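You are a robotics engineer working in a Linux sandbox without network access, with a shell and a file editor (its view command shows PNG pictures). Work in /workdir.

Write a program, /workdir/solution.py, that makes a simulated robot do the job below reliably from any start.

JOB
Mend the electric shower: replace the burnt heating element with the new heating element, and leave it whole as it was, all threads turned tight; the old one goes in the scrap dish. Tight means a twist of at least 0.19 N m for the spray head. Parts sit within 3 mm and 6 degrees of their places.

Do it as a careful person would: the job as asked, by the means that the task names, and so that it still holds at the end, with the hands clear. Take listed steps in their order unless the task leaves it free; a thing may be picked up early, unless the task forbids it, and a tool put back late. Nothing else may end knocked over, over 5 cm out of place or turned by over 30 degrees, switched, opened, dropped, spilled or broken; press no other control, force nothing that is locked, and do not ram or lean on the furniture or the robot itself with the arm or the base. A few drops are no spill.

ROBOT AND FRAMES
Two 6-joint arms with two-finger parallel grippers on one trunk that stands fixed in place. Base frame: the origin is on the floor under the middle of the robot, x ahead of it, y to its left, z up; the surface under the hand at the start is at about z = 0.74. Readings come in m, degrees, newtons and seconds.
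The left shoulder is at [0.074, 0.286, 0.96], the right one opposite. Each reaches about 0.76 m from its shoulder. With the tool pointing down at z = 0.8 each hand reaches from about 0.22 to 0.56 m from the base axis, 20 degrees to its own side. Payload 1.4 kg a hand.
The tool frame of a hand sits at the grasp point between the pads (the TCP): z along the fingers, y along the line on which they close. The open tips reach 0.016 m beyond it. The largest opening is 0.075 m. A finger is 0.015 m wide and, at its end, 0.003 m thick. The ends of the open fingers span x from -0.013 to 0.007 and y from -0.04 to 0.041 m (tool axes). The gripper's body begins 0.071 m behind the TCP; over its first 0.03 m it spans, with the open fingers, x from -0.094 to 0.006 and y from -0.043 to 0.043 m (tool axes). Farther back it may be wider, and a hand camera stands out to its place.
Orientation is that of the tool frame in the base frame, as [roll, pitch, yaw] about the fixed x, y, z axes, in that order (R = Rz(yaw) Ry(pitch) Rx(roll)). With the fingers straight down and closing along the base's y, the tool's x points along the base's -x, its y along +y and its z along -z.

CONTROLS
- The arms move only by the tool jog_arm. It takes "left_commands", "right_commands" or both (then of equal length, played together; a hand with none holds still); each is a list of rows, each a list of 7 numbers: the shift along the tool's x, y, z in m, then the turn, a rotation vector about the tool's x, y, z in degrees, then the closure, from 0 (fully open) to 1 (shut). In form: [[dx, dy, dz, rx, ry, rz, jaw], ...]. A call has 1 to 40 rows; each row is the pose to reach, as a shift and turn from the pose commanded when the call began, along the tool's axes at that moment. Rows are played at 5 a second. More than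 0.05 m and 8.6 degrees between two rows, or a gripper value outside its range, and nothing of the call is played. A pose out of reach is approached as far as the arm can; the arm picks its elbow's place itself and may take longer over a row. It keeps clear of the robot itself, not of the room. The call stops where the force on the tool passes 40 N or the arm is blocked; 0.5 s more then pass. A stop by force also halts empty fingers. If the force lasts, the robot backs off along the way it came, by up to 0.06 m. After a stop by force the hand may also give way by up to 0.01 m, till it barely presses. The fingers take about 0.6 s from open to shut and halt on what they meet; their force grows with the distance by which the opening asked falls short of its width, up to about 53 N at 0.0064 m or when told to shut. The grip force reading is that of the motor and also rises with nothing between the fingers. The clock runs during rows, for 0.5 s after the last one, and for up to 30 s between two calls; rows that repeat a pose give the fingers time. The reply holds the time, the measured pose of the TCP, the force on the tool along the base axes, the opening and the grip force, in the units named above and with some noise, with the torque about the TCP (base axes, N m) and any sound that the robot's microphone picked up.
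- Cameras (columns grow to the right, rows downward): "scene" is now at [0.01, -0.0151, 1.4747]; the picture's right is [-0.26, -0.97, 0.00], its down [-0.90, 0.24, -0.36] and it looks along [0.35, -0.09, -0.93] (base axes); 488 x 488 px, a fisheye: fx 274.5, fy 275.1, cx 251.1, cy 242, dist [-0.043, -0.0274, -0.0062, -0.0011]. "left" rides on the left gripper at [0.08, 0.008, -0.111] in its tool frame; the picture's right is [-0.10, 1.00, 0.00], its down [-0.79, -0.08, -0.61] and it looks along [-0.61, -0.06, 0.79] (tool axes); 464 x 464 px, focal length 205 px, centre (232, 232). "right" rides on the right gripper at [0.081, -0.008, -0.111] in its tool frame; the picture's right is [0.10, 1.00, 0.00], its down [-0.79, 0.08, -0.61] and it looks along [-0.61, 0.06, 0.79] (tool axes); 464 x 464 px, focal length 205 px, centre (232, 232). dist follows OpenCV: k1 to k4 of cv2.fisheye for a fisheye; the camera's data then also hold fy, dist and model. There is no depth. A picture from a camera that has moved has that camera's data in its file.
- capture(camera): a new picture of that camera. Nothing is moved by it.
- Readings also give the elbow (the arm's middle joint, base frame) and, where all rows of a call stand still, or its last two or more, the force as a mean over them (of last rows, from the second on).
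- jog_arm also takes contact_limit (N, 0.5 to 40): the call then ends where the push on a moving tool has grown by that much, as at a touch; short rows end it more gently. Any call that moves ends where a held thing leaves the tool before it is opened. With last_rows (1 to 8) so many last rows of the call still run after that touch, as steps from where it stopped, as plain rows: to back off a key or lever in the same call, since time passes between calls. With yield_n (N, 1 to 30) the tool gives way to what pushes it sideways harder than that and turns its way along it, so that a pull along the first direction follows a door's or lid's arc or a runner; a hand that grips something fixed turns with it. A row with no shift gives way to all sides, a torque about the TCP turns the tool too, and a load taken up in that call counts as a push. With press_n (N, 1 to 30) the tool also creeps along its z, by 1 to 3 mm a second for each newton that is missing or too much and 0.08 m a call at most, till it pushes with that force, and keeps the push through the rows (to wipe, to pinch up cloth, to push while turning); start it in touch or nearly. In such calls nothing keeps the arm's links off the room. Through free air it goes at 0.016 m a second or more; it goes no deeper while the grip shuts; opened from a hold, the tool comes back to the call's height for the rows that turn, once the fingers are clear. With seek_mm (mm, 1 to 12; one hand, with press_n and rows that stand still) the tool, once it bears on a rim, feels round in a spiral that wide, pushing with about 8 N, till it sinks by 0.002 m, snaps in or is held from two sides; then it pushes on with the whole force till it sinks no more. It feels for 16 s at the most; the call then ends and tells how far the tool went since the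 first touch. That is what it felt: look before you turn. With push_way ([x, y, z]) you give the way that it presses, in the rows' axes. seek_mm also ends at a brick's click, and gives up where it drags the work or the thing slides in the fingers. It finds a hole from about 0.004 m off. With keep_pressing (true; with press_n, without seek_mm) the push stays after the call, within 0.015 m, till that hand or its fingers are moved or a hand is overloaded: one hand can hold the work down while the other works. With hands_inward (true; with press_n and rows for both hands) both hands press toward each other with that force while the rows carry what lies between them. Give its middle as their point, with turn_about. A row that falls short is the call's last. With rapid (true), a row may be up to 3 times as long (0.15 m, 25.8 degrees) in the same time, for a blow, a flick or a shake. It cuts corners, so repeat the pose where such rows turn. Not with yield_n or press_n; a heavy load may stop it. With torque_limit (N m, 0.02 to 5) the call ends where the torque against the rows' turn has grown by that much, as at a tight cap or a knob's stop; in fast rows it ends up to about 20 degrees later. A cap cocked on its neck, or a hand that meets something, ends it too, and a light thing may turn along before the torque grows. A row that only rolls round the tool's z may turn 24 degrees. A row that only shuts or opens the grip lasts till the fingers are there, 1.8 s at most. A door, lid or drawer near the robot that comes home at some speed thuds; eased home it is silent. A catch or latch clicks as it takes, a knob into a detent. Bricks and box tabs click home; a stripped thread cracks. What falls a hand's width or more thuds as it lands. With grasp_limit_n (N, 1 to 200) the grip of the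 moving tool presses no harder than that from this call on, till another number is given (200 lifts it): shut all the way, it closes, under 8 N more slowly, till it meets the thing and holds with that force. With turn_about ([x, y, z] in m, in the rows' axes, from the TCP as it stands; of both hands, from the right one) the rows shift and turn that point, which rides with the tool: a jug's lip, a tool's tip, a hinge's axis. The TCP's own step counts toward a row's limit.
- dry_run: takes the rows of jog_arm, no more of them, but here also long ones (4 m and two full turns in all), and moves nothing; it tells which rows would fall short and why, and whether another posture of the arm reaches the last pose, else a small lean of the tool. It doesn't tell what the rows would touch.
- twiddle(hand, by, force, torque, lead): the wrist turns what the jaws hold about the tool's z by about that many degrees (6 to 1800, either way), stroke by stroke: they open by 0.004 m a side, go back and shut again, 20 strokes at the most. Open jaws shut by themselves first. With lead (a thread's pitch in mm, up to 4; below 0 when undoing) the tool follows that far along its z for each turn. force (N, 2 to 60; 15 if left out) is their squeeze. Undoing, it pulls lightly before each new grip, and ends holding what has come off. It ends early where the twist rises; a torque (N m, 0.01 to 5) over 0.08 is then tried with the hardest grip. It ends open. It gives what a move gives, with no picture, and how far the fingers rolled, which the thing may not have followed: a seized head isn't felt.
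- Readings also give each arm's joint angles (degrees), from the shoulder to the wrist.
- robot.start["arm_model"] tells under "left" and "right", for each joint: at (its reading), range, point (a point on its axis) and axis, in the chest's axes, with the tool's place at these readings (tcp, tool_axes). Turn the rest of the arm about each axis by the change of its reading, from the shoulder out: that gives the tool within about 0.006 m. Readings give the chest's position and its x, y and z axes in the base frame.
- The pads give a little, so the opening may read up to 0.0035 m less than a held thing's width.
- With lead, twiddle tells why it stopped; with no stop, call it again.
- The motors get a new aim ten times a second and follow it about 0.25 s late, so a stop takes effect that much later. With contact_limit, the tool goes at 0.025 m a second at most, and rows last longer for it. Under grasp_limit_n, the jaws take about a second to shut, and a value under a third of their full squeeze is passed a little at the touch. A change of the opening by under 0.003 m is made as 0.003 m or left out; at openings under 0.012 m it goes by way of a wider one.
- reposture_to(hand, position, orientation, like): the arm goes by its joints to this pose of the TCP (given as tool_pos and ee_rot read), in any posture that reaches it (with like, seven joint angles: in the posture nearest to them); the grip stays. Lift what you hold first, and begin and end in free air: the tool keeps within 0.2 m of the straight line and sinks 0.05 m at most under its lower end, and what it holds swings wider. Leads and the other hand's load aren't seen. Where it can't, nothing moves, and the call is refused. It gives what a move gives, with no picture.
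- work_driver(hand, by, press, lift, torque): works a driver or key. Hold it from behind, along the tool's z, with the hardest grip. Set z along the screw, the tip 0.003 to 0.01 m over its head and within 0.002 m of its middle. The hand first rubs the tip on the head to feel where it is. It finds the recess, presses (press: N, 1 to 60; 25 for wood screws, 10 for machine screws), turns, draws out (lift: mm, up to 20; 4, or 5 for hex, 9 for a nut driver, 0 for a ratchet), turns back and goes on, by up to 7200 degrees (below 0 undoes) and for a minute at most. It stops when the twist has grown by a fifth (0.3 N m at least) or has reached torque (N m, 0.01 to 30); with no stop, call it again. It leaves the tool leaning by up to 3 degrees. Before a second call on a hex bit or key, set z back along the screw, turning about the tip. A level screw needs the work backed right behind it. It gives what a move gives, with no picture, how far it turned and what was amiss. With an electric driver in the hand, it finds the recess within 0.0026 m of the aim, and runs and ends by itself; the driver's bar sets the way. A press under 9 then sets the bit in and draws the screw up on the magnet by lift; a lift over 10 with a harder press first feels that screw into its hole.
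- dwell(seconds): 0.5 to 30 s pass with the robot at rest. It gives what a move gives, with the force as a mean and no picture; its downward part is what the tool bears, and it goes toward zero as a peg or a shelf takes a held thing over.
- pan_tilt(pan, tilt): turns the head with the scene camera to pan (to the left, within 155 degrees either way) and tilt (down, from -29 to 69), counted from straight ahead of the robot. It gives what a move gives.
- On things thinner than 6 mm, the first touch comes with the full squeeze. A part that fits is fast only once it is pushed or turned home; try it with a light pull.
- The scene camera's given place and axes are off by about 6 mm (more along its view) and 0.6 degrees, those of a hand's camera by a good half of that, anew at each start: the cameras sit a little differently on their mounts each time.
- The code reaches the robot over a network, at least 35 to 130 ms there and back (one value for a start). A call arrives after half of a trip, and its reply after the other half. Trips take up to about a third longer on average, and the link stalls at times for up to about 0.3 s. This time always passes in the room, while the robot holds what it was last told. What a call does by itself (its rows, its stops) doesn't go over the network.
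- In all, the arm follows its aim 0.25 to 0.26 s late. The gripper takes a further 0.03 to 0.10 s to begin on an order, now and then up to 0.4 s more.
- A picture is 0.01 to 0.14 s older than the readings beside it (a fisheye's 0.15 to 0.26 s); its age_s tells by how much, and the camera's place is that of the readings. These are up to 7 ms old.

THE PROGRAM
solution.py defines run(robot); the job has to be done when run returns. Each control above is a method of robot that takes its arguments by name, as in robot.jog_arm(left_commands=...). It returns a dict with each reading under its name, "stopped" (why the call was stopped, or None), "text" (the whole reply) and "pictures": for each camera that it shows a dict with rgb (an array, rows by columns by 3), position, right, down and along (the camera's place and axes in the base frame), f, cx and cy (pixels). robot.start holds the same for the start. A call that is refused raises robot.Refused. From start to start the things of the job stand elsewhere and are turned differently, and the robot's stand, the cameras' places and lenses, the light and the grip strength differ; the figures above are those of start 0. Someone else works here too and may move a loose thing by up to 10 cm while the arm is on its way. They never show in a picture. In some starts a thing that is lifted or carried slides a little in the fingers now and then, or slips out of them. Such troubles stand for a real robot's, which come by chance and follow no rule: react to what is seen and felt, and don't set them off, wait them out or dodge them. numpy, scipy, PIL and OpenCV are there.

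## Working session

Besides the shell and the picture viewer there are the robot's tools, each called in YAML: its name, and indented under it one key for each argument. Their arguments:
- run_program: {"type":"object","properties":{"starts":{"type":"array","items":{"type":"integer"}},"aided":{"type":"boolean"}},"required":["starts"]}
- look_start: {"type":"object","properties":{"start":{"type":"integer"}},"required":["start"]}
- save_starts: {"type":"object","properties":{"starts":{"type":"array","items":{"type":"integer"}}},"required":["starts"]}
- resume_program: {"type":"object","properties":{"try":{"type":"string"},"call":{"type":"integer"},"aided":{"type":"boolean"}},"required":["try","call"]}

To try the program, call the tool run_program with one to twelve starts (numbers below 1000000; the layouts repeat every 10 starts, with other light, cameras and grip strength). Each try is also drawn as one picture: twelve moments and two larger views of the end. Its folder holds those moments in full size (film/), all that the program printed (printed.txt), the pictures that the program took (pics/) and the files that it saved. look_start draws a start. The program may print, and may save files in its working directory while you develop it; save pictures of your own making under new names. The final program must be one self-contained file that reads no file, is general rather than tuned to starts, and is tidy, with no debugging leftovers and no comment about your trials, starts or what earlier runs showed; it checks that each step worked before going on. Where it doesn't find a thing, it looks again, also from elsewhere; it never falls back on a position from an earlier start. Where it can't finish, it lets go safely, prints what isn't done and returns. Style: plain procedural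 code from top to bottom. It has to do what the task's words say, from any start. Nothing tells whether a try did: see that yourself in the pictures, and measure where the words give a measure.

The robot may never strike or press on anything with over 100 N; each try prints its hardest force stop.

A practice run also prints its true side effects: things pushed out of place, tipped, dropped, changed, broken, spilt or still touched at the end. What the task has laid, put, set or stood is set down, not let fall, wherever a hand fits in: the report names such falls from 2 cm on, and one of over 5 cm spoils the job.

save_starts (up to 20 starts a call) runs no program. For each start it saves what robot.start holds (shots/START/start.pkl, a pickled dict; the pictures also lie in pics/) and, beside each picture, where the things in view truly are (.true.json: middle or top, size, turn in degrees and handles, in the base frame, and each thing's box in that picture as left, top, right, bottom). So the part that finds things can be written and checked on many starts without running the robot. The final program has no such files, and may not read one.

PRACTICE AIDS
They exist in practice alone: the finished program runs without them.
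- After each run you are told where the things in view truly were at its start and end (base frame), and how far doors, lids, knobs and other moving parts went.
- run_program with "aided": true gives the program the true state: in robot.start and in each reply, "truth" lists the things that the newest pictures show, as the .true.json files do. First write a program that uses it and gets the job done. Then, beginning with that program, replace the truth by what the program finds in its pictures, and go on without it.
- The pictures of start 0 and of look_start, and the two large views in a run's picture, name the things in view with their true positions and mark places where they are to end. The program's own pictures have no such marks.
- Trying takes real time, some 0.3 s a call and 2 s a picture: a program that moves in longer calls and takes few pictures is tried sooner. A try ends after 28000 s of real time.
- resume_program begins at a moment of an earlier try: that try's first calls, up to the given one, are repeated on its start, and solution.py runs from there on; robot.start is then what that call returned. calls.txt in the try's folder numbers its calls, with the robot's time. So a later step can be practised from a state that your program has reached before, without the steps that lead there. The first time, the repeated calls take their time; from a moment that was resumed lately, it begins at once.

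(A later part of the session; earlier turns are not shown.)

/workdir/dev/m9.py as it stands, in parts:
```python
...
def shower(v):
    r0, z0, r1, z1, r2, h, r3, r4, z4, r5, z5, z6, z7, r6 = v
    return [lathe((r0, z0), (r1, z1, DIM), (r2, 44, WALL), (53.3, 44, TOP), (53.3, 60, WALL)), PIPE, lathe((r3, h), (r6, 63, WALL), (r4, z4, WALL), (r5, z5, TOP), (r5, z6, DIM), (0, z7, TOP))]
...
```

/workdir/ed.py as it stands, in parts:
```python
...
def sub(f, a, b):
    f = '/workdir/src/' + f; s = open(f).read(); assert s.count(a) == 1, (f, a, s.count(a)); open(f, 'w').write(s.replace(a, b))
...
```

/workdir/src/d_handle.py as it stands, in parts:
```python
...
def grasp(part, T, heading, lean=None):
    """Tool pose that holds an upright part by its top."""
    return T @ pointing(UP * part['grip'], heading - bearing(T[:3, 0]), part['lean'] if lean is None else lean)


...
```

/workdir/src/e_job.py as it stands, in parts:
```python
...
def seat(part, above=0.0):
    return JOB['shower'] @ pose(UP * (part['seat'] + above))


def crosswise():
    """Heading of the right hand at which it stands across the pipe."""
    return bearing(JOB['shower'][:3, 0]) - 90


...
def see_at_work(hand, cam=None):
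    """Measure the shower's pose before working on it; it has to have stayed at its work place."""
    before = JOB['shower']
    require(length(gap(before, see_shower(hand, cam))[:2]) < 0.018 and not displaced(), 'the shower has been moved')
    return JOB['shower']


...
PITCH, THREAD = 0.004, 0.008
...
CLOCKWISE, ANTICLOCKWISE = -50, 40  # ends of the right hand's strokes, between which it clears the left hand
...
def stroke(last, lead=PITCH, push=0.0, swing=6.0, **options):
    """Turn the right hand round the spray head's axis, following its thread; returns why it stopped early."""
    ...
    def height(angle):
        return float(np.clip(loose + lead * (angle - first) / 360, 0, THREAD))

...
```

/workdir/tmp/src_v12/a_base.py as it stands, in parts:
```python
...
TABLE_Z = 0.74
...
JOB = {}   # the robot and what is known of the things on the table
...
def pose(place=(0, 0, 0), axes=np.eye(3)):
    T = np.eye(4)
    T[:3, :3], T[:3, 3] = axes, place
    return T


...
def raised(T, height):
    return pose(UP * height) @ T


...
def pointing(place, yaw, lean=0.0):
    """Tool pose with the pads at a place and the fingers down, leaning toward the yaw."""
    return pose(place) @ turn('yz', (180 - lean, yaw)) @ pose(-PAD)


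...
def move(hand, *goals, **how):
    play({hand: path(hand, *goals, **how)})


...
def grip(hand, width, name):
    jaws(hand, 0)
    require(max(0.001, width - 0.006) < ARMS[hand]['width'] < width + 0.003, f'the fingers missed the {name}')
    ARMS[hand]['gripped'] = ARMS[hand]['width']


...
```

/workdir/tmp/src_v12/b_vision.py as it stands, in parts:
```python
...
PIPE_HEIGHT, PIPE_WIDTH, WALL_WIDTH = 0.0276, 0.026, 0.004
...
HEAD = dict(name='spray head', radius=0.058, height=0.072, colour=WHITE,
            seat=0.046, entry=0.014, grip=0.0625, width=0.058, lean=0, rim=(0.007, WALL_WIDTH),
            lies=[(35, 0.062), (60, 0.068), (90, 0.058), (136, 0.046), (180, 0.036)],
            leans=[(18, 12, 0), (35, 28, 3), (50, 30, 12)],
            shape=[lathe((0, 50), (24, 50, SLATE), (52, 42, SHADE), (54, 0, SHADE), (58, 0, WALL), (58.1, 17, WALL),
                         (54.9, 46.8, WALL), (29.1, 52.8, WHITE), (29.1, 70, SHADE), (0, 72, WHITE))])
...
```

```bash
cd /workdir && wc -l src/* && cat src/e_job.py
```

```text
  325 src/a_base.py
  342 src/b_vision.py
  292 src/c_find.py
  343 src/d_handle.py
   79 src/dbg.py
  556 src/e_job.py
 1937 total


# ---------------------------------------------------------------- the shower as a whole

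WORK_PLACE, WORK_YAW = np.array([0.385, -0.035, TABLE_Z]), 105


def seat(part, above=0.0):
    return JOB['shower'] @ pose(UP * (part['seat'] + above))


def crosswise():
    """Heading of the right hand at which it stands across the pipe."""
    return bearing(JOB['shower'][:3, 0]) - 90


def prepare():
    JOB.update(fitted=[BURNT, CHAMBER, BAFFLE, HEAD], loose=0.0, lost=False, work=None, places={})
    JOB['last seen'] = {}
    play({hand: path(hand, pointing(REST[hand], 0)) for hand in OTHER})
    JOB['robot'].pan_tilt(pan=-5, tilt=55)
    for hand in OTHER:
        calibrate_camera(hand)


def learn_arm(hand, stands, doubt):
    """Look at the shower from several stands (turn, lean, distance, height) to learn the arm's joint offsets."""
    views, known = [], JOB['shower']
    set_offsets(hand, np.zeros(6))
    for yaw, lean, back, height in stands:
        place = JOB['shower'][:3, 3]
        way = facing(hand, place)
        move(hand, within_reach(hand, pointing(apply(upright(place, way), (-back, 0, height)), way + yaw, lean), 6))
        T, share = search(look(hand), shower_shape(), [JOB['shower']], ANYWHERE,
                          window=24, scales=(0.88, 1.0, 1.12))
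        JOB['lost'] = share < FOUND
        require(not JOB['lost'], f'the {hand} hand does not see the shower')
        views.append((ARMS[hand]['angles'], inverse(tool(hand)) @ T))
        JOB['shower'] = calibrate_joints(hand, views, known, doubt)


def find_shower():
    seek_shower()
    learn_arm('right', [(0, 10, 0.10, 0.21), (-45, 0, 0.12, 0.19), (0, 40, 0.11, 0.16), (25, 35, 0.08, 0.19)], 0.01)


def carry_shower(goal):
    """Take the closed shower by its spray head and set it down at the goal."""
    def holds(start, lean):
        return [grasp(HEAD, T @ pose(UP * HEAD['seat']), bearing(T[:3, 0]) + yaw, lean) for T in (start, goal)]

    yaws = [facing('right', T[:3, 3]) - bearing(T[:3, 0]) for T in (JOB['shower'], goal)]
    yaw = yaws[0] + wrapped(yaws[1] - yaws[0]) / 2
    leans = [lean for lean in range(5, 45, 5)
             if reachable('right', *(raised(T, rise) for T in holds(JOB['shower'], lean) for rise in (0, 0.04)))]
    require(leans, 'the shower is out of reach')
    jaws('right', OPEN)
    travel('right', raised(holds(JOB['shower'], leans[0])[0], 0.035), HIGH)
    pipe_way = bearing(JOB['shower'][:3, 0])
    take, put = holds(see_shower('right'), leans[0])
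    JOB.setdefault('home', upright(np.r_[JOB['shower'][:2, 3], TABLE_Z], pipe_way))
    move('right', settle('right', raised(take, 0.022), 0.002) @ take)
    grip('right', HEAD['width'], HEAD['name'])
    move('right', raised(take, 0.025), raised(put, 0.025), step=0.015, swing=4)
    move('right', raised(put, 0.002), step=0.006)
    jaws('right', OPEN)
    move('right', raised(put, 0.04))
    JOB['shower'] = goal
    require(length(see_shower('right')[:2, 3] - goal[:2, 3]) < 0.02, 'the shower was not set down at its place')


def bring_closer():
    """Set the shower where both hands can work on it; the left arm is learnt on it while it stands there."""
    def suits(place):
        return reachable('right', pointing(place + UP * 0.175, facing('right', place)), margin=4)

    rest('left')
    carry_shower(upright(free_spot(WORK_PLACE, 0.095, suits), WORK_YAW))
    move('right', pointing((0.30, -0.20, HIGH + 0.02), 35))
    learn_arm('left', [(0, 10, 0.13, 0.21), (-30, 15, 0.15, 0.19), (10, 40, 0.15, 0.14)], 0.001)
    learnt = JOB['shower']
    require(length(gap(learnt, see_shower('right'))[:2]) < 0.02, 'the two hands see the shower at different places')
    JOB['shower'] = JOB['work'] = learnt


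def displaced():
    return JOB['work'] is not None and length(gap(JOB['shower'], JOB['work']) * (1, 1, 0, 0, 0, 0.06)) > 0.03


def see_at_work(hand, cam=None):
    """Measure the shower's pose before working on it; it has to have stayed at its work place."""
    before = JOB['shower']
    require(length(gap(before, see_shower(hand, cam))[:2]) < 0.018 and not displaced(), 'the shower has been moved')
    return JOB['shower']


def watch_shower():
    """Bring the open left hand to a stand above the pipe from which its camera sees all of the shower."""
    jaws('left', OPEN)
    travel('left', JOB['shower'] @ pointing((0.135, 0, 0.125), 180, 42), HIGH - 0.04)


def hold_pipe(distance, depth):
    """Steady the shower: the left hand takes the pipe at a distance from the axis and so deep between the fingers."""
    watch_shower()
    goal = see_at_work('left') @ pointing((distance, 0, PIPE_HEIGHT), 180, 50) @ pose((depth / 3, 0, depth))
    jaws('left', 0.055)
    move('left', settle('left', raised(goal, 0.008 + depth / 3), 0.0015) @ goal)
    grip('left', PIPE_WIDTH, 'pipe')


def slide_back():
    """A free hand slides the shower back to its work place: the left one by the pipe, the right one by the wall."""
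    if ARMS['left']['part'] is None:
        hand, hold, width = 'left', pointing((0.092, 0, PIPE_HEIGHT), 180, 27), PIPE_WIDTH
    else:
        hand, hold, width = 'right', pointing((-0.0514, 0, 0.054), -90, 20), WALL_WIDTH
    for _ in range(3):
        before = JOB['shower']
        shower = see_shower(hand, look_down_at(hand, before[:3, 3], 0.16))
        if length(gap(before, shower)[:2]) < 0.012:
            break
    jaws(hand, opening_for(width))
    travel(hand, raised(shower @ hold, 0.06), HIGH - 0.02)
    move(hand, settle(hand, raised(shower @ hold, 0.018), 0.002) @ shower @ hold)
    grip(hand, width, 'shower')
    now = upright(np.r_[shower[:2, 3], TABLE_Z], bearing(shower[:3, 0]))
    move(hand, JOB['work'] @ inverse(now) @ ARMS[hand]['aim'], step=0.008, swing=3)
    let_go(hand)
    JOB['shower'] = JOB['work']
    lift(hand, 0.09)


# ---------------------------------------------------------------- taking it apart

PITCH, THREAD = 0.004, 0.008
TIGHT = 0.48                        # N m: well over the twist asked for, as the wrist's friction is in the reading
CLOCKWISE, ANTICLOCKWISE = -50, 40  # ends of the right hand's strokes, between which it clears the left hand


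def grip_seated(part, deeper=0.0):
    """Close the right hand on a part that sits in the shower; beside the chamber the left hand leaves little room."""
    above = JOB['loose'] * (part is HEAD)
    jaws('right', opening_for(part['width']) - 0.012 * (part is CHAMBER))
    travel('right', raised(grasp(part, seat(part, above), crosswise()), 0.04), HIGH - 0.02)
    see_at_work('right')
    goal = grasp(part, seat(part, above), crosswise())
    move('right', settle('right', raised(goal, 0.008)) @ raised(goal, -deeper), step=0.01)
    close_on('right', part, seat(part, above), part['width'])


def stroke(last, lead=PITCH, push=0.0, swing=6.0, **options):
    """Turn the right hand round the spray head's axis, following its thread; returns why it stopped early."""
    def turned():
        return wrapped(heading_of(tool('right')) - crosswise())

    def height(angle):
        return float(np.clip(loose + lead * (angle - first) / 360, 0, THREAD))

    first, loose = turned(), JOB['loose']
    angles = np.linspace(first, last, int(abs(last - first) / swing) + 2)[1:]
    goals = [grasp(HEAD, seat(HEAD, height(angle)), crosswise() + angle) for angle in angles]
    stopped = attempt({'right': path('right', *goals, push=UP * push, swing=swing + 1)}, **options)
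    JOB['loose'] = height(turned())
    require(not stopped or 'torque' in stopped, f'a turn was stopped: {stopped}')
    return stopped


def grip_anew(angle):
    jaws('right', OPEN)
    stroke(angle, lead=0, swing=7.0)
    grip('right', HEAD['width'], HEAD['name'])


def unscrew_head():
    grip_seated(HEAD)
    for _ in range(16):
        run_out = JOB['loose'] > THREAD - 0.0004
        stroke(ANTICLOCKWISE, push=1)
        if run_out:
            before, aim = tool('right')[2, 3], ARMS['right']['aim']
            JOB['fitted'].remove(HEAD)
            move('right', grasp(HEAD, seat(HEAD, THREAD), crosswise() + ANTICLOCKWISE), raised(aim, 0.025), step=0.006)
            say('   rise', (tool('right')[2, 3] - before) * 1000)
            if tool('right')[2, 3] - before > 0.013:
                return
            JOB['fitted'].append(HEAD)
            move('right', aim)
        grip_anew(CLOCKWISE)
    raise RuntimeError('the spray head does not come off')


def pull_free(part):
    """Pull harder and harder on the gripped part, the left hand pushing back, until it comes out of the shower."""
    start, outward, JOB['heard'] = ARMS['right']['aim'], 0.3 * JOB['shower'][:3, 0], ''
    for force in range(8, 60, 4):
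        before = dict(ARMS['left'])
        paths = {hand: path(hand, ARMS[hand]['aim'], push=force * way)
                 for hand, way in (('right', UP - outward), ('left', outward - 0.7 * UP))}
        if 'short' in JOB['robot'].dry_run(**rows('left', paths['left']))['text']:
            ARMS['left'] = before
            del paths['left']
        stopped = attempt(paths)
        out = 'pop' in JOB['heard'] or (tool('right')[2, 3] - start[2, 3] > 0.04 and not stopped)
        if out or stopped:
            break
    require(out, f'the {part["name"]} does not come out')
    JOB['fitted'] = [other for other in JOB['fitted'] if other is not part]
    above = raised(start, 0.072)
    goals = {'right': (above, pose(-0.13 * JOB['shower'][:3, 0]) @ above), 'left': (raised(ARMS['left']['aim'], 0.008),)}
    ARMS['right'].update(aim=tool('right'), push=np.zeros(3))
    if attempt({hand: path(hand, *goals[hand]) for hand in OTHER}):
        play({hand: path(hand, *goals[hand]) for hand in OTHER})
    watch_shower()
    for hand in OTHER:
        renew_aim(hand)


def pull_out(part):
    if part in JOB['fitted']:
        hold_pipe(0.070, 0.012)
        grip_seated(part, 0.012 if part is BURNT else 0.008)
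        pull_free(part)


def put_aside(part):
    """Stand a part that has come off on the table; if it has slipped from the fingers, it is fetched first."""
    park(fetch(part))


def take_off_head():
    if HEAD in JOB['fitted']:
        hold_pipe(0.084, 0)
        unscrew_head()
    put_aside(HEAD)


def take_off_baffle():
    """The plate only lies on the chamber, so where the fingers miss it, it counts as loose and is looked for."""
    if BAFFLE in JOB['fitted']:
        JOB['last seen'][BAFFLE['name']] = seat(BAFFLE)[:3, 3]
        try:
            grip_seated(BAFFLE)
        finally:
            JOB['fitted'].remove(BAFFLE)
    put_aside(BAFFLE)


def take_off_chamber():
    pull_out(CHAMBER)
    put_aside(CHAMBER)


def place_in_dish(hand):
    """The place next to the middle of the dish at which this hand can lay the element, or None."""
    back = apply(turn('z', facing(hand, JOB['dish'])), (-0.005, 0, 0))
    return next((JOB['dish'] + back * k for k in range(4) if laid_at(hand, JOB['dish'] + back * k) is not None), None)


def look_into_dish(hand):
    """Bring the burnt element over the dish and see from there where exactly the dish stands."""
    for _ in range(3):
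        dish, way = JOB['dish'], facing(hand, JOB['dish'])
        carry(hand, within_reach(hand, pointing(apply(upright(dish, way), (-0.03, 0, 0.115)), way, 40)) @ ARMS[hand]['held'])
        cam = look(hand)
        see_held(hand, BURNT, cam)
        if see_dish(with_colours(cam)) and length(JOB['dish'] - dish) < 0.03:
            return


def pass_across(hand):
    """Lay the burnt element on the other hand's side of the table and take it with that hand."""
    def suits(place):
        return nearer_hand(place) != hand and abs(place[1] - 0.03) > 0.03 and laid_at(hand, place) is not None

    avoid = [(place, 0.08) for place, _, _ in obstacles()] + [(JOB['dish'], 0.08)]
    lay(hand, laid_at(hand, free_spot(MEETING, 0.06, suits, avoid)))
    pick_up(BURNT)


def scrap():
    """Lay the burnt element in the dish; if that is too far for the hand that has it, the other one takes over."""
    if holder_of(BURNT) is None:
        pick_up(BURNT)
    hand = holder_of(BURNT)
    survey(OTHER[hand])
    if 'dish' not in JOB:
        see_dish(look_across(OTHER[hand]))
    require('dish' in JOB, 'the dish is not to be seen')
    if place_in_dish(hand) is not None:
        look_into_dish(hand)
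    if place_in_dish(hand) is None:
        pass_across(hand)
        hand = holder_of(BURNT)
        look_into_dish(hand)
    require(place_in_dish(hand) is not None, 'the dish is out of reach')
    see_dish(with_colours(lay(hand, laid_at(hand, place_in_dish(hand)))))
    off = middle_of(BURNT, JOB['places'][BURNT['name']]) - JOB['dish']
    say('   off', off * 1000)
    require(length(off[:2]) < 0.055, 'the burnt element is not in the dish')
    rest(hand)


# ---------------------------------------------------------------- putting it together

def see_both(hand, within=0.012):
    """Pose of the held part as against its seat, over which it has to be, and the line of sight to it."""
    part, cam = ARMS[hand]['part'], look(hand)
    behind = placed(shower_shape(), see_at_work(hand, cam))
    T = inverse(seat(part)) @ see_held(hand, part, cam, behind)
    require(length(T[:2, 3]) < within, f'the {part["name"]} is not over its seat')
    return T, unit(T[:3, 3] - apply(inverse(seat(part)), cam['at'][:3, 3]))


def spin_for(hand):
    """Turn about its own axis at which the held part is put in; the element's pins go in only two ways."""
    part = ARMS[hand]['part']
    yaw = wrapped(facing(hand, JOB['shower'][:3, 3]) - heading_of(seat(part) @ inverse(ARMS[hand]['held'])))
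    return turn('z', 180 * round(yaw / 180) if part is NEW else yaw * (abs(yaw) > 40))


def set_in(hand):
    """Lower the held part with a light push, aiming anew after each touch, until it sinks into its seat."""
    part, spin = ARMS[hand]['part'], spin_for(hand)
    entry, clear, rim, JOB['heard'] = part['entry'], top_of_shower() + 0.015 - part['seat'], 0.0, ''
    carry(hand, seat(part, clear) @ spin)
    see_both(hand, within=0.04)
    move(hand, *(seat(part, above) @ spin @ inverse(ARMS[hand]['held']) for above in (clear, entry + 0.012)), step=0.015)
    see_both(hand)
    goal = seat(part, entry) @ spin @ inverse(ARMS[hand]['held'])
    goal = settle(hand, raised(goal, 0.006), 0.0007) @ goal
    for touch in range(16):
        move(hand, raised(goal, 0.011), raised(goal, 0.002), step=0.005)
        move(hand, raised(goal, -0.006), push=-3 * UP, step=0.004)
        T, sight = see_both(hand)
        rim = max(rim, tool(hand)[2, 3])
        say('   set_in', part['name'], touch, fmt(T @ inverse(spin)), 'below rim', round((rim - tool(hand)[2, 3]) * 1000, 1))
        if T[2, 3] < entry - (0.001 if rim - tool(hand)[2, 3] > 0.0026 else 0.0035) or 'snap' in JOB['heard']:
            return
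        miss = (T[:3, 3] + sight * (T[2, 3] - entry)) * (1, 1, 0)
        miss += 0.0002 * touch * (touch > 3) * apply(turn('z', 137 * touch), (1, 0, 0))
        change = np.r_[-0.7 * miss, 0.7 * gap(T, spin)[3:]]
        goal = seat(part, entry) @ nudged(np.eye(4), change) @ inverse(seat(part, entry)) @ goal
    raise RuntimeError(f'the {part["name"]} does not go into its seat')


def check_baffle(cam):
    """The baffle plate only lies on the chamber; where it is not seen there, it counts as loose again."""
    JOB['fitted'].remove(BAFFLE)
    JOB['last seen'][BAFFLE['name']] = seat(BAFFLE)[:3, 3]
    T, share = fit(cam, BAFFLE['shape'], seat(BAFFLE), IN_FINGERS, placed(shower_shape(), JOB['shower']))
    require(share > FOUND and length(gap(seat(BAFFLE), T)[:3]) < 0.007, 'the baffle plate does not lie in its place')
    JOB['fitted'].append(BAFFLE)


def hook_on_head():
    """Put the spray head over the body: tilted, so that its edge hooks over the rim, then level.

    The head hides the shower from its own hand's camera, so the left one watches.
    """
    spin = spin_for('right')
    for aside, beyond in ((0, 0), (0.002, 0.002), (-0.002, 0.002), (0, -0.002), (0.003, 0), (-0.003, 0)):
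        carry('right', JOB['shower'] @ pose((-0.16, 0, 0.115)) @ spin)
        watch_shower()
        cam = look('left')
        behind = placed(shower_shape(), see_at_work('left', cam))
        check_baffle(cam)
        carry('right', seat(HEAD, 0.03) @ spin)
        hold = spin @ inverse(see_offered('left', look('left'), behind)) @ tool('right')

        def at(x, z, slant):
            return seat(HEAD, z) @ pose((x + beyond, aside, 0)) @ turn('y', slant) @ hold

        aim_off = settle('right', at(0.006, 0.026, 6))
        move('right', aim_off @ at(0.006, 0.012, 6), push=-1.5 * UP, step=0.003)
        move('right', aim_off @ at(-0.006, 0.011, 6), aim_off @ at(-0.006, 0.005, -1), push=-1.5 * UP, step=0.002, swing=1)
        move('right', aim_off @ at(-0.001, 0.003, 0), push=-3 * UP, step=0.002)
        move('right', aim_off @ at(0, 0.006, 0))
        T = inverse(seat(HEAD)) @ see_offered('left', look('left'), behind)
        say('   hook', fmt(T @ inverse(spin)), 'tool', (inverse(seat(HEAD)) @ tool('right') @ inverse(hold))[:3, 3] * 1000)
        peek()
        if T[2, 3] < HEAD['entry'] - 0.001:
            JOB['loose'] = THREAD
            return
        lift('right', 0.03)
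    raise RuntimeError('the spray head does not go over the body')


def push_home(hand):
    """Push the part harder and harder until it snaps in."""
    part = ARMS[hand]['part']
    for force in range(8, 48, 5):
        if 'snap' in JOB['heard']:
            break
        move(hand, ARMS[hand]['aim'], push=-force * UP)
    move(hand, raised(ARMS[hand]['aim'], 0.002))
    require('snap' in JOB['heard'], f'the {part["name"]} does not snap in')


def leave_seated(hand):
    JOB['fitted'].append(ARMS[hand]['part'])
    let_go(hand)
    move(hand, raised(ARMS[hand]['aim'], 0.045))
    see_shower(hand)


def fit_part(part):
    """Put a loose part into its seat in the shower."""
    if part in JOB['fitted']:
        return
    hand = fetch(part)
    rest(OTHER[hand])
    if part is NEW:
        measure_pins(hand)
    if part is HEAD:
        hook_on_head()
    else:
        set_in(hand)
    if part in (NEW, CHAMBER):
        push_home(hand)
    leave_seated(hand)


def put_on_head():
    """If the baffle plate has been knocked off meanwhile, it is fitted again first."""
    if BAFFLE not in JOB['fitted'] and holder_of(HEAD):
        put_aside(HEAD)
    fit_part(BAFFLE)
    fit_part(HEAD)


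def twist_tight():
    """Turn on in small steps until the spray head resists with the full twist; tells whether it does."""
    for angle in np.arange(wrapped(heading_of(tool('right')) - crosswise()) - 2, CLOCKWISE - 5, -2):
        stroke(angle, push=-2)
        if JOB['reply']['right_torque'][2] > TIGHT:
            return True
    return False


def screw_on_head():
    hold_pipe(0.084, 0)
    grip_seated(HEAD)
    for _ in range(14):
        stopped = stroke(CLOCKWISE, push=-2, swing=6 if JOB['loose'] > 0.0015 else 3, torque_limit=0.25)
        if (stopped or JOB['reply']['right_torque'][2] > 0.25) and twist_tight():
            break
        grip_anew(ANTICLOCKWISE)
    else:
        raise RuntimeError('the spray head does not get tight')
    say('   loose', JOB['loose'] * 1000)
    require(JOB['loose'] < 0.002, 'the spray head has jammed on its thread')
    relax('right')
    let_go('right')
    lift('right', 0.04)
    renew_aim('right')
    watch_shower()


def put_back():
    """Return the shower to where it stood, or as near as there is room."""
    home, JOB['work'] = JOB['home'], None

    def suits(place):
        pipe = place[:2] + 0.1 * home[:2, 0]
        return np.linalg.norm(JOB['clutter'] - pipe, axis=1).min(initial=1) > 0.025

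    survey('left', 'right')
    carry_shower(pose(free_spot(home[:3, 3], 0.07, suits), home[:3, :3]))


# ---------------------------------------------------------------- the job

STEPS = [('set up the cameras', prepare),
         ('find the shower', find_shower),
         ('bring the shower closer', bring_closer),
         ('take off the spray head', take_off_head),
         ('take off the baffle plate', take_off_baffle),
         ('take off the heating chamber', take_off_chamber),
         ('pull out the burnt element', partial(pull_out, BURNT)),
         ('lay the burnt element in the dish', scrap),
         ('fit the new element', partial(fit_part, NEW)),
         ('fit the heating chamber', partial(fit_part, CHAMBER)),
         ('fit the baffle plate', partial(fit_part, BAFFLE)),
         ('put on the spray head', put_on_head),
         ('screw the spray head tight', screw_on_head),
         ('put the shower back', put_back),
         ('take the hands away', partial(rest, 'left', 'right'))]


def get_clear():
    """After trouble: keep what is truly held, let go of the rest and lift the hands."""
    relax('left', 'right')
    for hand in ('right', 'left'):
        arm = ARMS[hand]
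        if arm['part'] is None or arm['part'] in JOB['fitted'] or not still_grips(hand):
            arm['part'] = None
            jaws(hand, opening_for(arm['width']))
            if arm['aim'][2, 3] < HIGH - 0.03:
                attempt({hand: path(hand, within_reach(hand, arm['aim'] @ pose((0, 0, -0.03))), step=0.015)})
    for hand in ('right', 'left'):
        lift(hand, max(0, HIGH - 0.02 - ARMS[hand]['aim'][2, 3]))
        renew_aim(hand)


def put_down(hand):
    """Stand or lay the held part on a free place, whichever its grip allows."""
    part, held, lean = ARMS[hand]['part'], ARMS[hand]['held'], wrapped(lean_on(hand) - 15, 90) + 15

    def lowered(place):
        T = pointing(place, facing(hand, place), np.clip(lean, -18, 45)) @ held
        return raised(T, TABLE_Z - lowest(part, T))

    def suits(place):
        return feasible(hand, *(raised(lowered(place), rise) @ inverse(held) for rise in (0.06, -0.01)))

    set_down(hand, lowered(spot_for(hand, (0.35, 0.6 * REST[hand][1]), suits)), check=False)


def give_up():
    """Put down what the hands still hold and take them away."""
    get_clear()
    for hand in OTHER:
        if ARMS[hand]['part']:
            put_down(hand)
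    rest('left', 'right')


def succeeds(name, step, tries=6):
    """Do a step, and again after any trouble."""
    for again in range(tries):
        try:
            if again:
                get_clear()
            if again and JOB['lost']:
                seek_shower()
            if again and displaced():
                slide_back()
            step()
            return True
        except (RuntimeError, ValueError, JOB['robot'].Refused) as trouble:
            print(f'Trouble in the step "{name}": {trouble}')
            say('TROUBLE', name, trouble)
    return False


def run(robot):
    set_up(robot)
    not_done = []
    for number, (name, step) in enumerate(STEPS):
        if not succeeds(name, step):
            succeeds('let go', give_up, tries=2)
            not_done += [name] if step is scrap else [name for name, _ in STEPS[number:]]
            if step is not scrap:
                break
    print('Not done: ' + ', '.join(not_done) if not_done else 'The shower is mended.')
```

```bash
cd /workdir && ls runs | head -50; du -sh runs; df -h . | tail -1; cat mk.py
```

```text
057_start100
057_start101
057_start102
057_start103
057_start104
057_start105
057_start106
057_start107
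057_start108
057_start109
073_start203
073_start204
073_start205
073_start206
073_start207
073_start208
073_start209
073_start210
073_start211
073_start212
073_start218
073_start98
076_start220
076_start221
076_start222
076_start223
076_start224
076_start225
076_start226
076_start228
083_start229
083_start230
083_start231
083_start232
083_start233
083_start234
083_start235
083_start236
083_start237
083_start238
084_start209
084_start218
084_start240
084_start241
084_start242
084_start243
084_start244
084_start245
084_start246
084_start247
4.6G	runs
/dev/vda        252G  6.2G   76G   8% /
import sys, base64, pickle, glob, os
# usage: mk.py final | mk.py [last=N] [from=022_start0:9,022_start1:9] [first=K] [exp=file]
os.chdir('/workdir')
a = dict(x.split('=') for x in sys.argv[1:] if '=' in x)
src = ''.join(open(f).read() for f in sorted(glob.glob('src/[a-z]_*.py')))
if 'final' not in sys.argv:
    blobs = []
    for x in a['from'].split(',') if 'from' in a else []:
        run, k = x.split(':'); raw = open(f'runs/{run}/state_{k}.pkl', 'rb').read()
        blobs.append((int(a.get('first', k if k.isdigit() else 99)), base64.b64encode(raw).decode()))
        print('resume', run, 'call', pickle.loads(raw)['call'])
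    src += f"\n\nFIRST, LAST, BLOB = 0, {a.get('last', None)}, {blobs!r}\n" + open('src/dbg.py').read()
    if 'exp' in a: src += '\n' + open(a['exp']).read()
else:
    src = ''.join(l for l in src.splitlines(True) if not l.lstrip().startswith(('say(', 'shot(', 'peek(')))
compile(src, 'solution.py', 'exec'); open('solution.py', 'w').write(src)
```

```bash
cd /workdir && cat src/a_base.py
```

```text
"""Mend the electric shower: open it, change the heating element and close it again.

Things are found by fitting their outlines, drawn as solids of revolution, to the pictures.
Poses are 4 x 4 matrices in the base frame. Drawings are in mm, everything else is in m.
A step that does not work out raises RuntimeError and is then tried again.
"""
from functools import partial

import cv2
import numpy as np
from scipy.optimize import least_squares
from scipy.spatial.transform import Rotation

TABLE_Z = 0.74
UP = np.array([0.0, 0.0, 1.0])
JOB = {}   # the robot and what is known of the things on the table
ARMS = {}  # state of each arm


# ---------------------------------------------------------------- poses

def pose(place=(0, 0, 0), axes=np.eye(3)):
    T = np.eye(4)
    T[:3, :3], T[:3, 3] = axes, place
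    return T


def turn(order, angles):
    return pose(axes=Rotation.from_euler(order, angles, degrees=True).as_matrix())


def inverse(T):
    return np.linalg.inv(T)


def apply(T, points):
    return np.asarray(points) @ T[:3, :3].T + T[:3, 3]


def raised(T, height):
    return pose(UP * height) @ T


def gap(A, B):
    """Shift and rotation vector that lead from pose A to pose B."""
    return np.r_[B[:3, 3] - A[:3, 3], cv2.Rodrigues(B[:3, :3] @ A[:3, :3].T)[0].ravel()]


def nudged(T, change):
    return pose(T[:3, 3] + change[:3], cv2.Rodrigues(np.array(change[3:], float))[0] @ T[:3, :3])


def length(vector):
    return float(np.linalg.norm(vector))


def unit(vectors):
    return vectors / (np.linalg.norm(vectors, axis=-1, keepdims=True) + 1e-12)


def bearing(vector):
    return float(np.degrees(np.arctan2(vector[1], vector[0])))


def wrapped(angle, period=360):
    return (angle + period / 2) % period - period / 2


def upright(place, yaw=0.0):
    return pose(place) @ turn('z', yaw)


def heading_of(T):
    """Direction toward which a tool leans, or would lean."""
    return bearing(T[:3, 1]) - 90


def tilt(T):
    return float(np.degrees(np.arccos(np.clip(T[2, 2], -1, 1))))


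def require(condition, trouble):
    if not condition:
        raise RuntimeError(trouble)


# ---------------------------------------------------------------- arms

JOINTS = [0, 1, 3, 4, 5, 6]
STIFFNESS = np.array([80, 80, 80, 10, 10, 10.0])  # N m per radian
PAD = np.array([-0.0025, 0.0, 0.010])             # middle of the finger pads in the tool frame
OPEN = 0.075
ROWS = 30                                         # in one call
OTHER = {'left': 'right', 'right': 'left'}
REST = {'left': (0.25, 0.34, 0.97), 'right': (0.25, -0.38, 0.97)}
MOUNT = {'left': pose((0.080, 0.008, -0.111)) @ turn('xyz', (-37.76, 0, 95.59)),
         'right': pose((0.081, -0.008, -0.111)) @ turn('xyz', (-37.76, 0, 84.41))}


def pointing(place, yaw, lean=0.0):
    """Tool pose with the pads at a place and the fingers down, leaning toward the yaw."""
    return pose(place) @ turn('yz', (180 - lean, yaw)) @ pose(-PAD)


def set_up(robot):
    start = robot.start
    chest = pose(start['chest position'], np.array(start['chest axes']).T)
    JOB.clear()
    JOB.update(robot=robot, heard='')
    for hand in OTHER:
        model = start['arm_model'][hand]
        axis, point, at, limits = (np.array(model[key], float)[JOINTS] for key in ('axis', 'point', 'at', 'range'))
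        axes = Rotation.from_matrix(np.array(model['tool_axes']).T).as_matrix()
        ARMS[hand] = dict(axis=unit(axis @ chest[:3, :3].T), point=apply(chest, point), at=np.radians(at),
                          limits=np.radians(limits), tool=chest @ pose(model['tcp'], axes),
                          offset=np.zeros(6), mount=MOUNT[hand], jaw=0.0, part=None, held=None, stopped=False)
    take_readings(start)
    for hand in OTHER:
        aim_where_it_is(hand)


def forward(hand, angles):
    """Tool pose and Jacobian for these joint angles."""
    arm, T, axes, points = ARMS[hand], np.eye(4), [], []
    for axis, point, angle in zip(arm['axis'], arm['point'], angles - arm['at']):
        axes.append(T[:3, :3] @ axis)
        points.append(apply(T, point))
        R = cv2.Rodrigues(axis * angle)[0]
        T = T @ pose(point - R @ point, R)
    T = T @ arm['tool']
    return T, np.hstack([np.cross(axes, T[:3, 3] - np.array(points)), axes]).T


def solve(hand, goal, angles, margin=-10):
    """Joint angles for a tool pose, a margin away from the stops, and whether they reach it."""
    arm = ARMS[hand]
    low, high = (arm['limits'] + arm['offset'][:, None] + np.radians([margin, -margin])).T
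    low[2] = max(low[2], np.radians(2 + 2 * margin))
    weight = np.array([1, 1, 1, 0.2, 0.2, 0.2])
    for _ in range(40):
        T, J = forward(hand, angles)
        miss, J = gap(T, goal) * weight, J * weight[:, None]
        if length(miss) < 2e-5:
            break
        change = np.linalg.solve(J.T @ J + 1e-5 * np.eye(6), J.T @ miss)
        angles = np.clip(angles + change / max(1, length(change) / 0.4), low, high)
    return angles, length(miss) < 5e-4


def posture(hand, goal, margin):
    start = np.radians([facing(hand, goal[:3, 3]), 10, 100, 50, 90, 0]) + ARMS[hand]['offset']
    return solve(hand, goal, start, margin)


def reachable(hand, *goals, margin=6):
    return all(posture(hand, goal, margin)[1] for goal in goals)


def feasible(hand, *goals, margin=6):
    """Whether the arm reaches these poses and also keeps clear of the robot itself there."""
    if not reachable(hand, *goals, margin=margin):
        return False
    poses = [forward(hand, posture(hand, goal, margin)[0] - ARMS[hand]['offset'])[0] for goal in goals]
    verdict = JOB['robot'].dry_run(**rows(hand, [between(hand, ARMS[hand]['sent'], poses[0], 0.5)] + poses))['text']
    return 'short' not in verdict or 'short: row 1 (' in verdict


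def facing(hand, place):
    """Direction in which the arm stretches to get to a place."""
    return bearing(place[:2] - ARMS[hand]['point'][0][:2])


def take_readings(reply):
    for hand, arm in ARMS.items():
        was_holding = arm['part'] is not None and still_grips(hand)
        read = pose(reply[hand + '_tool_pos']) @ turn('xyz', reply[hand + '_ee_rot'])
        arm['angles'] = solve(hand, read, np.radians(reply[hand + '_joint angles'])[JOINTS])[0]
        arm['width'] = reply[hand + '_width']
        if was_holding:
            JOB['last seen'][arm['part']['name']] = tool(hand)[:3, 3]
    JOB['reply'] = reply
    JOB['heard'] += ' '.join(line for line in reply['text'].splitlines() if line.startswith('heard'))


def tool(hand):
    """Where the tool truly is: the joint readings corrected by their measured offsets."""
    return forward(hand, ARMS[hand]['angles'] + ARMS[hand]['offset'])[0]


def aim_where_it_is(hand):
    arm = ARMS[hand]
    arm.update(sent=forward(hand, arm['angles'])[0], aim=tool(hand), push=np.zeros(3))


def between(hand, A, B, share):
    """A pose on the way from A to B, on which the wrist rolls through its middle and not against its stops."""
    first, last = (facing(hand, T[:3, 3]) + wrapped(heading_of(T) - facing(hand, T[:3, 3])) for T in (A, B))
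    roll = np.r_[np.zeros(5), np.radians(last - first)]
    return nudged(nudged(A, share * gap(A, nudged(B, -roll))), share * roll)


def in_steps(hand, poses, step, swing, least=0.0):
    """Stations from the first pose through the others, at most a step and a swing apart."""
    stations = []
    for A, B in zip(poses, poses[1:]):
        change = 2 * gap(A, between(hand, A, B, 0.5))
        count = int(least + max(length(change[:3]) / step, np.degrees(length(change[3:])) / swing)) + 1
        stations += [between(hand, A, B, (k + 1) / count) for k in range(count)]
    return stations


def path(hand, *goals, push=(0, 0, 0), step=0.03, swing=6.0):
    """Motor poses from the present aim through the goals, while the soft joints build up a push."""
    arm = ARMS[hand]
    stations = in_steps(hand, (arm['aim'],) + goals, step, swing, length(push - arm['push']) / 3 / len(goals))
    angles, poses = arm['angles'] + arm['offset'], [arm['sent']]
    for station, force in zip(stations, np.linspace(arm['push'], push, len(stations) + 1)[1:]):
        angles, reached = solve(hand, station, angles, 2)
        poses.append(forward(hand, angles - arm['offset'] + force @ forward(hand, angles)[1][:3] / STIFFNESS)[0])
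    require(reached, f'a place is out of reach of the {hand} hand')
    arm.update(aim=goals[-1], push=np.array(push, float))
    return in_steps(hand, poses, 0.048, 8.2)


def rows(hand, poses):
    changes = [gap(np.eye(4), inverse(ARMS[hand]['sent']) @ T) for T in poses]
    return {hand + '_commands': [np.r_[x[:3], np.degrees(x[3:]), ARMS[hand]['jaw']].tolist() for x in changes]}


def attempt(paths, **options):
    """Run the paths of one or both hands; returns why they were stopped, if they were."""
    count = max(len(poses) for poses in paths.values())
    for first in range(0, count, ROWS):
        pieces = {hand: (poses + poses[-1:] * count)[first:min(first + ROWS, count)] for hand, poses in paths.items()}
        commands = {key: value for hand in paths for key, value in rows(hand, pieces[hand]).items()}
        take_readings(JOB['robot'].jog_arm(**commands, **options))
        stopped = JOB['reply']['stopped'] or ('out of reach' if 'out of reach' in JOB['reply']['text'] else None)
        for hand in paths:
            ARMS[hand]['sent'] = pieces[hand][-1]
            if stopped:
                aim_where_it_is(hand)
                ARMS[hand]['stopped'] = True
        if stopped:
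            return stopped
    return None


def play(paths):
    stopped = attempt(paths)
    require(not stopped, f'a move was stopped: {stopped}')


def move(hand, *goals, **how):
    play({hand: path(hand, *goals, **how)})


def jaws(hand, opening):
    ARMS[hand]['jaw'] = float(np.clip(1 - opening / OPEN, 0, 1))
    play({hand: [ARMS[hand]['sent']]})


def grip(hand, width, name):
    jaws(hand, 0)
    require(max(0.001, width - 0.006) < ARMS[hand]['width'] < width + 0.003, f'the fingers missed the {name}')
    ARMS[hand]['gripped'] = ARMS[hand]['width']


def still_grips(hand):
    arm = ARMS[hand]
    return arm['width'] > 0.001 and abs(arm['width'] - arm['gripped']) < 0.006


def within_reach(hand, T, margin=3):
    """The pose itself or, where the arm does not get there, the nearest one toward its shoulder."""
    back = apply(turn('z', facing(hand, T[:3, 3])), (-0.01, 0, 0))
    return next((pose(back * k) @ T for k in range(25) if reachable(hand, pose(back * k) @ T, margin=margin)), T)


def travel(hand, goal, height):
    """Go to a pose by way of a safe height."""
    stations = [within_reach(hand, raised(T, height - T[2, 3]))
                for T in (ARMS[hand]['aim'], goal) if T[2, 3] < height - 0.002]
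    move(hand, *stations, goal, step=0.035)


def lift(hand, height):
    """Raise the hand, and move it ahead as well where the arm would meet the robot's body."""
    goals = [within_reach(hand, pose((ahead, 0, height)) @ ARMS[hand]['aim']) for ahead in (0, 0.03, 0.06, 0.09)]
    move(hand, next((goal for goal in goals if feasible(hand, goal, margin=3)), goals[0]), step=0.015)


def relax(*hands):
    """Take all push and twist out of the arms by aiming them where they are."""
    for hand in hands:
        ARMS[hand].update(aim=within_reach(hand, raised(tool(hand), 0.002)), push=np.zeros(3))
    attempt({hand: path(hand, ARMS[hand]['aim']) for hand in hands})


def renew_aim(hand):
    """After a stop the commanded pose is known only roughly: command it anew as a whole."""
    if not ARMS[hand]['stopped']:
        return
    sent, ARMS[hand]['stopped'] = ARMS[hand]['sent'], False
    angles = Rotation.from_matrix(sent[:3, :3]).as_euler('xyz', degrees=True)
    take_readings(JOB['robot'].reposture_to(hand=hand, position=sent[:3, 3].tolist(), orientation=angles.tolist(),
                                            like=list(JOB['reply'][hand + '_joint angles'])))


def settle(hand, goal, tolerance=0.001, way=UP):
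    """Come to a pose along a way, aiming off until friction leaves the tool on that line."""
    aim = goal
    for _ in range(5):
        move(hand, pose(way * 0.008) @ aim, aim, step=0.02)
        miss = gap(tool(hand), goal)
        if length(np.cross(miss[:3], way)) < tolerance:
            return nudged(aim, 0.5 * miss) @ inverse(goal)
        aim = nudged(aim, 0.8 * miss)
        require(length(gap(goal, aim)[:3]) < 0.02, f'something is in the way of the {hand} hand')
    return aim @ inverse(goal)


def rest(*hands):
    for hand in hands:
        if length(ARMS[hand]['aim'][:3, 3] - REST[hand]) > 0.03:
            travel(hand, pointing(REST[hand], 0), 0.9)
```

```bash
cd /workdir && grep -n "def see_shower" -A32 src/c_find.py; grep -n "def seek_shower" -A32 src/c_find.py; cat ed.py
```

```text
82:def see_shower(hand, cam=None):
83-    """Measure the shower's pose anew with a hand's camera; where the fit is poor, search more widely from there."""
84-    cam, shape = cam or look(hand), shower_shape()
85-    behind = [solid for owner, arm in ARMS.items() if arm['part'] and arm['part'] not in JOB['fitted']
86-              for solid in placed(arm['part']['shape'], tool(owner) @ arm['held'])]
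87-    T, share = search(cam, shape, [JOB['shower'] @ turn('z', yaw) for yaw in (0, -6, 6)], SHOWER_DOUBT, behind, window=14)
88-    if share < SURE:
89-        guesses = [upright(np.r_[T[:2, 3], JOB['shower'][2, 3]], bearing(T[:3, 0]) + yaw) for yaw in (0, -10, 10)]
90-        wider = search(cam, shape, guesses, (20, 20, 10, 3, 3, 8), behind, window=24, scales=(0.9, 1.0, 1.1))
91-        T, share = best_of((T, share), wider)
92-    JOB['lost'] = share < (STILL_THERE if length(gap(JOB['shower'], T)[:3]) < 0.015 else FOUND)
93-    require(not JOB['lost'], f'the {hand} hand does not see the shower where it was')
94-    JOB['shower'] = T
95-    return T
96-
97-
98-def see_held(hand, part, cam=None, behind=()):
99-    """Check that the part is still between the fingers and measure how it sits there.
100-
101-    It may have swung about the pads. Poses in which it would be seen end on are left out, as they fit too easily.
102-    """
103-    arm, cam = ARMS[hand], cam or look(hand)
104-    require(still_grips(hand), f'the {part["name"]} has slipped out of the fingers')
105-    T, share = search(cam, part['shape'], [tool(hand) @ arm['held']], IN_FINGERS, behind, window=6)
106-    if share < SURE:
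107-        sight = unit(tool(hand)[:3, 3] - cam['at'][:3, 3])
108-        swung = [tool(hand) @ pose(PAD) @ turn('y', angle) @ pose(-PAD) @ arm['held'] for angle in range(-60, 61, 12)]
109-        other, more = search(cam, part['shape'], [way for way in swung if abs(way[:3, 2] @ sight) < 0.92],
110-                             (5, 5, 5, 6, 6, 3), behind, window=10)
111-        T, share = (other, more) if more > share + 0.12 else (T, share)
112-    require(share > STILL_THERE, f'the {part["name"]} is not to be seen between the fingers')
113-    arm['held'] = inverse(tool(hand)) @ T
114-    return T
72:def seek_shower():
73-    """Look for the shower from above and, failing that, from either side."""
74-    T = spot_shower(survey('left', 'right'))
75-    for hand in ('right', 'left'):
76-        if T is None:
77-            T = spot_shower(look_across(hand))
78-    require(T is not None, 'the shower is not to be seen')
79-    JOB.update(shower=T, lost=False)
80-
81-
82-def see_shower(hand, cam=None):
83-    """Measure the shower's pose anew with a hand's camera; where the fit is poor, search more widely from there."""
84-    cam, shape = cam or look(hand), shower_shape()
85-    behind = [solid for owner, arm in ARMS.items() if arm['part'] and arm['part'] not in JOB['fitted']
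86-              for solid in placed(arm['part']['shape'], tool(owner) @ arm['held'])]
87-    T, share = search(cam, shape, [JOB['shower'] @ turn('z', yaw) for yaw in (0, -6, 6)], SHOWER_DOUBT, behind, window=14)
88-    if share < SURE:
89-        guesses = [upright(np.r_[T[:2, 3], JOB['shower'][2, 3]], bearing(T[:3, 0]) + yaw) for yaw in (0, -10, 10)]
90-        wider = search(cam, shape, guesses, (20, 20, 10, 3, 3, 8), behind, window=24, scales=(0.9, 1.0, 1.1))
91-        T, share = best_of((T, share), wider)
92-    JOB['lost'] = share < (STILL_THERE if length(gap(JOB['shower'], T)[:3]) < 0.015 else FOUND)
93-    require(not JOB['lost'], f'the {hand} hand does not see the shower where it was')
94-    JOB['shower'] = T
95-    return T
96-
97-
98-def see_held(hand, part, cam=None, behind=()):
99-    """Check that the part is still between the fingers and measure how it sits there.
100-
101-    It may have swung about the pads. Poses in which it would be seen end on are left out, as they fit too easily.
102-    """
103-    arm, cam = ARMS[hand], cam or look(hand)
104-    require(still_grips(hand), f'the {part["name"]} has slipped out of the fingers')
import re
def sub(f, a, b):
    f = '/workdir/src/' + f; s = open(f).read(); assert s.count(a) == 1, (f, a, s.count(a)); open(f, 'w').write(s.replace(a, b))
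def put(f, name, text):
    """replace the top-level function name by text ('' deletes it)"""
    f = '/workdir/src/' + f; s = open(f).read()
    m = re.search(r'^def ' + name + r'\(.*?(?=^\S|\Z)', s, re.S | re.M); assert m, name
    tail = s[m.end():]
    open(f, 'w').write(s[:m.start()] + (text.strip('\n') + ('\n\n\n' if tail else '\n') if text else '') + tail)
```

```bash
cd /workdir && rm -rf runs/073_* runs/076_* && python3 - <<'E'
from ed import *
sub('e_job.py', """    grip('right', HEAD['width'], HEAD['name'])
    move('right', raised(take, 0.025)""", """    grip('right', HEAD['width'], HEAD['name'])
    JOB['lost'] = True
    move('right', raised(take, 0.025)""")
sub('e_job.py', '''"""Take the closed shower by its spray head and set it down at the goal."""''', '''"""Take the closed shower by its spray head and set it down at the goal; until it is seen there, it counts as lost."""''')
sub('e_job.py', """    goal = see_at_work('left') @ pointing((distance, 0, PIPE_HEIGHT), 180, 50) @ pose((depth / 3, 0, depth))
""", """    shower = see_at_work('left')
    goal = shower @ pointing((distance, 0, PIPE_HEIGHT), 180, 50) @ pose((depth / 3, 0, depth))
    goal = raised(goal, max(0, TABLE_Z - shower[2, 3]) * (depth > 0))
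""")
sub('e_job.py', "def stroke(last, lead=PITCH, push=0.0, swing=6.0, **options):", "def stroke(last, lead=PITCH, push=0.0, swing=6.0, arch=0.0, **options):")
sub('e_job.py', """    goals = [grasp(HEAD, seat(HEAD, height(angle)), crosswise() + angle) for angle in angles]
""", """    goals = [grasp(HEAD, seat(HEAD, height(angle) + arch * (angle != last)), crosswise() + angle) for angle in angles]
""")
sub('e_job.py', "    stroke(angle, lead=0, swing=7.0)", "    stroke(angle, lead=0, swing=7.0, arch=0.005)")
sub('e_job.py', "    for _ in range(14):\n        stopped = stroke(CLOCKWISE", "    for _ in range(18):\n        stopped = stroke(CLOCKWISE")
E
grep -n "PIPE_HEIGHT\|PIPE_WIDTH" src/b_vision.py; grep -n "HEAD = " -A8 src/b_vision.py; grep -n "def grasp" -A10 src/d_handle.py; python3 mk.py
```

```text
30:PIPE_HEIGHT, PIPE_WIDTH, WALL_WIDTH = 0.0276, 0.026, 0.004
32:             at=pose(UP * PIPE_HEIGHT) @ turn('y', 90))
44:HEAD = dict(name='spray head', radius=0.058, height=0.072, colour=WHITE,
45-            seat=0.046, entry=0.014, grip=0.0625, width=0.058, lean=0, rim=(0.007, WALL_WIDTH),
46-            lies=[(35, 0.062), (60, 0.068), (90, 0.058), (136, 0.046), (180, 0.036)],
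47-            leans=[(18, 12, 0), (35, 28, 3), (50, 30, 12)],
48-            shape=[lathe((0, 50), (24, 50, SLATE), (52, 42, SHADE), (54, 0, SHADE), (58, 0, WALL), (58.1, 17, WALL),
49-                         (54.9, 46.8, WALL), (29.1, 52.8, WHITE), (29.1, 70, SHADE), (0, 72, WHITE))])
50-BAFFLE = dict(name='baffle plate', radius=0.040, height=0.025, colour=GREY,
51-              seat=0.075, entry=0.005, grip=0.020, width=0.022, lean=10, rim=(-0.002, 0.0585),
52-              lies=[(151, 0.016), (180, 0.0125)], leans=HEAD['leans'],
13:def grasp(part, T, heading, lean=None):
14-    """Tool pose that holds an upright part by its top."""
15-    return T @ pointing(UP * part['grip'], heading - bearing(T[:3, 0]), part['lean'] if lean is None else lean)
16-
17-
18-def side_grasp(T, lean, heading=0):
19-    """Tool pose that holds a lying part across its foot; the heading is counted from the way its top points."""
20-    return pointing(apply(T, UP * SIDE_GRIP), bearing(T[:3, 2]) + heading, lean + 90 - tilt(T))
21-
22-
23-def cross_grasp(part, T, lean, heading):
```

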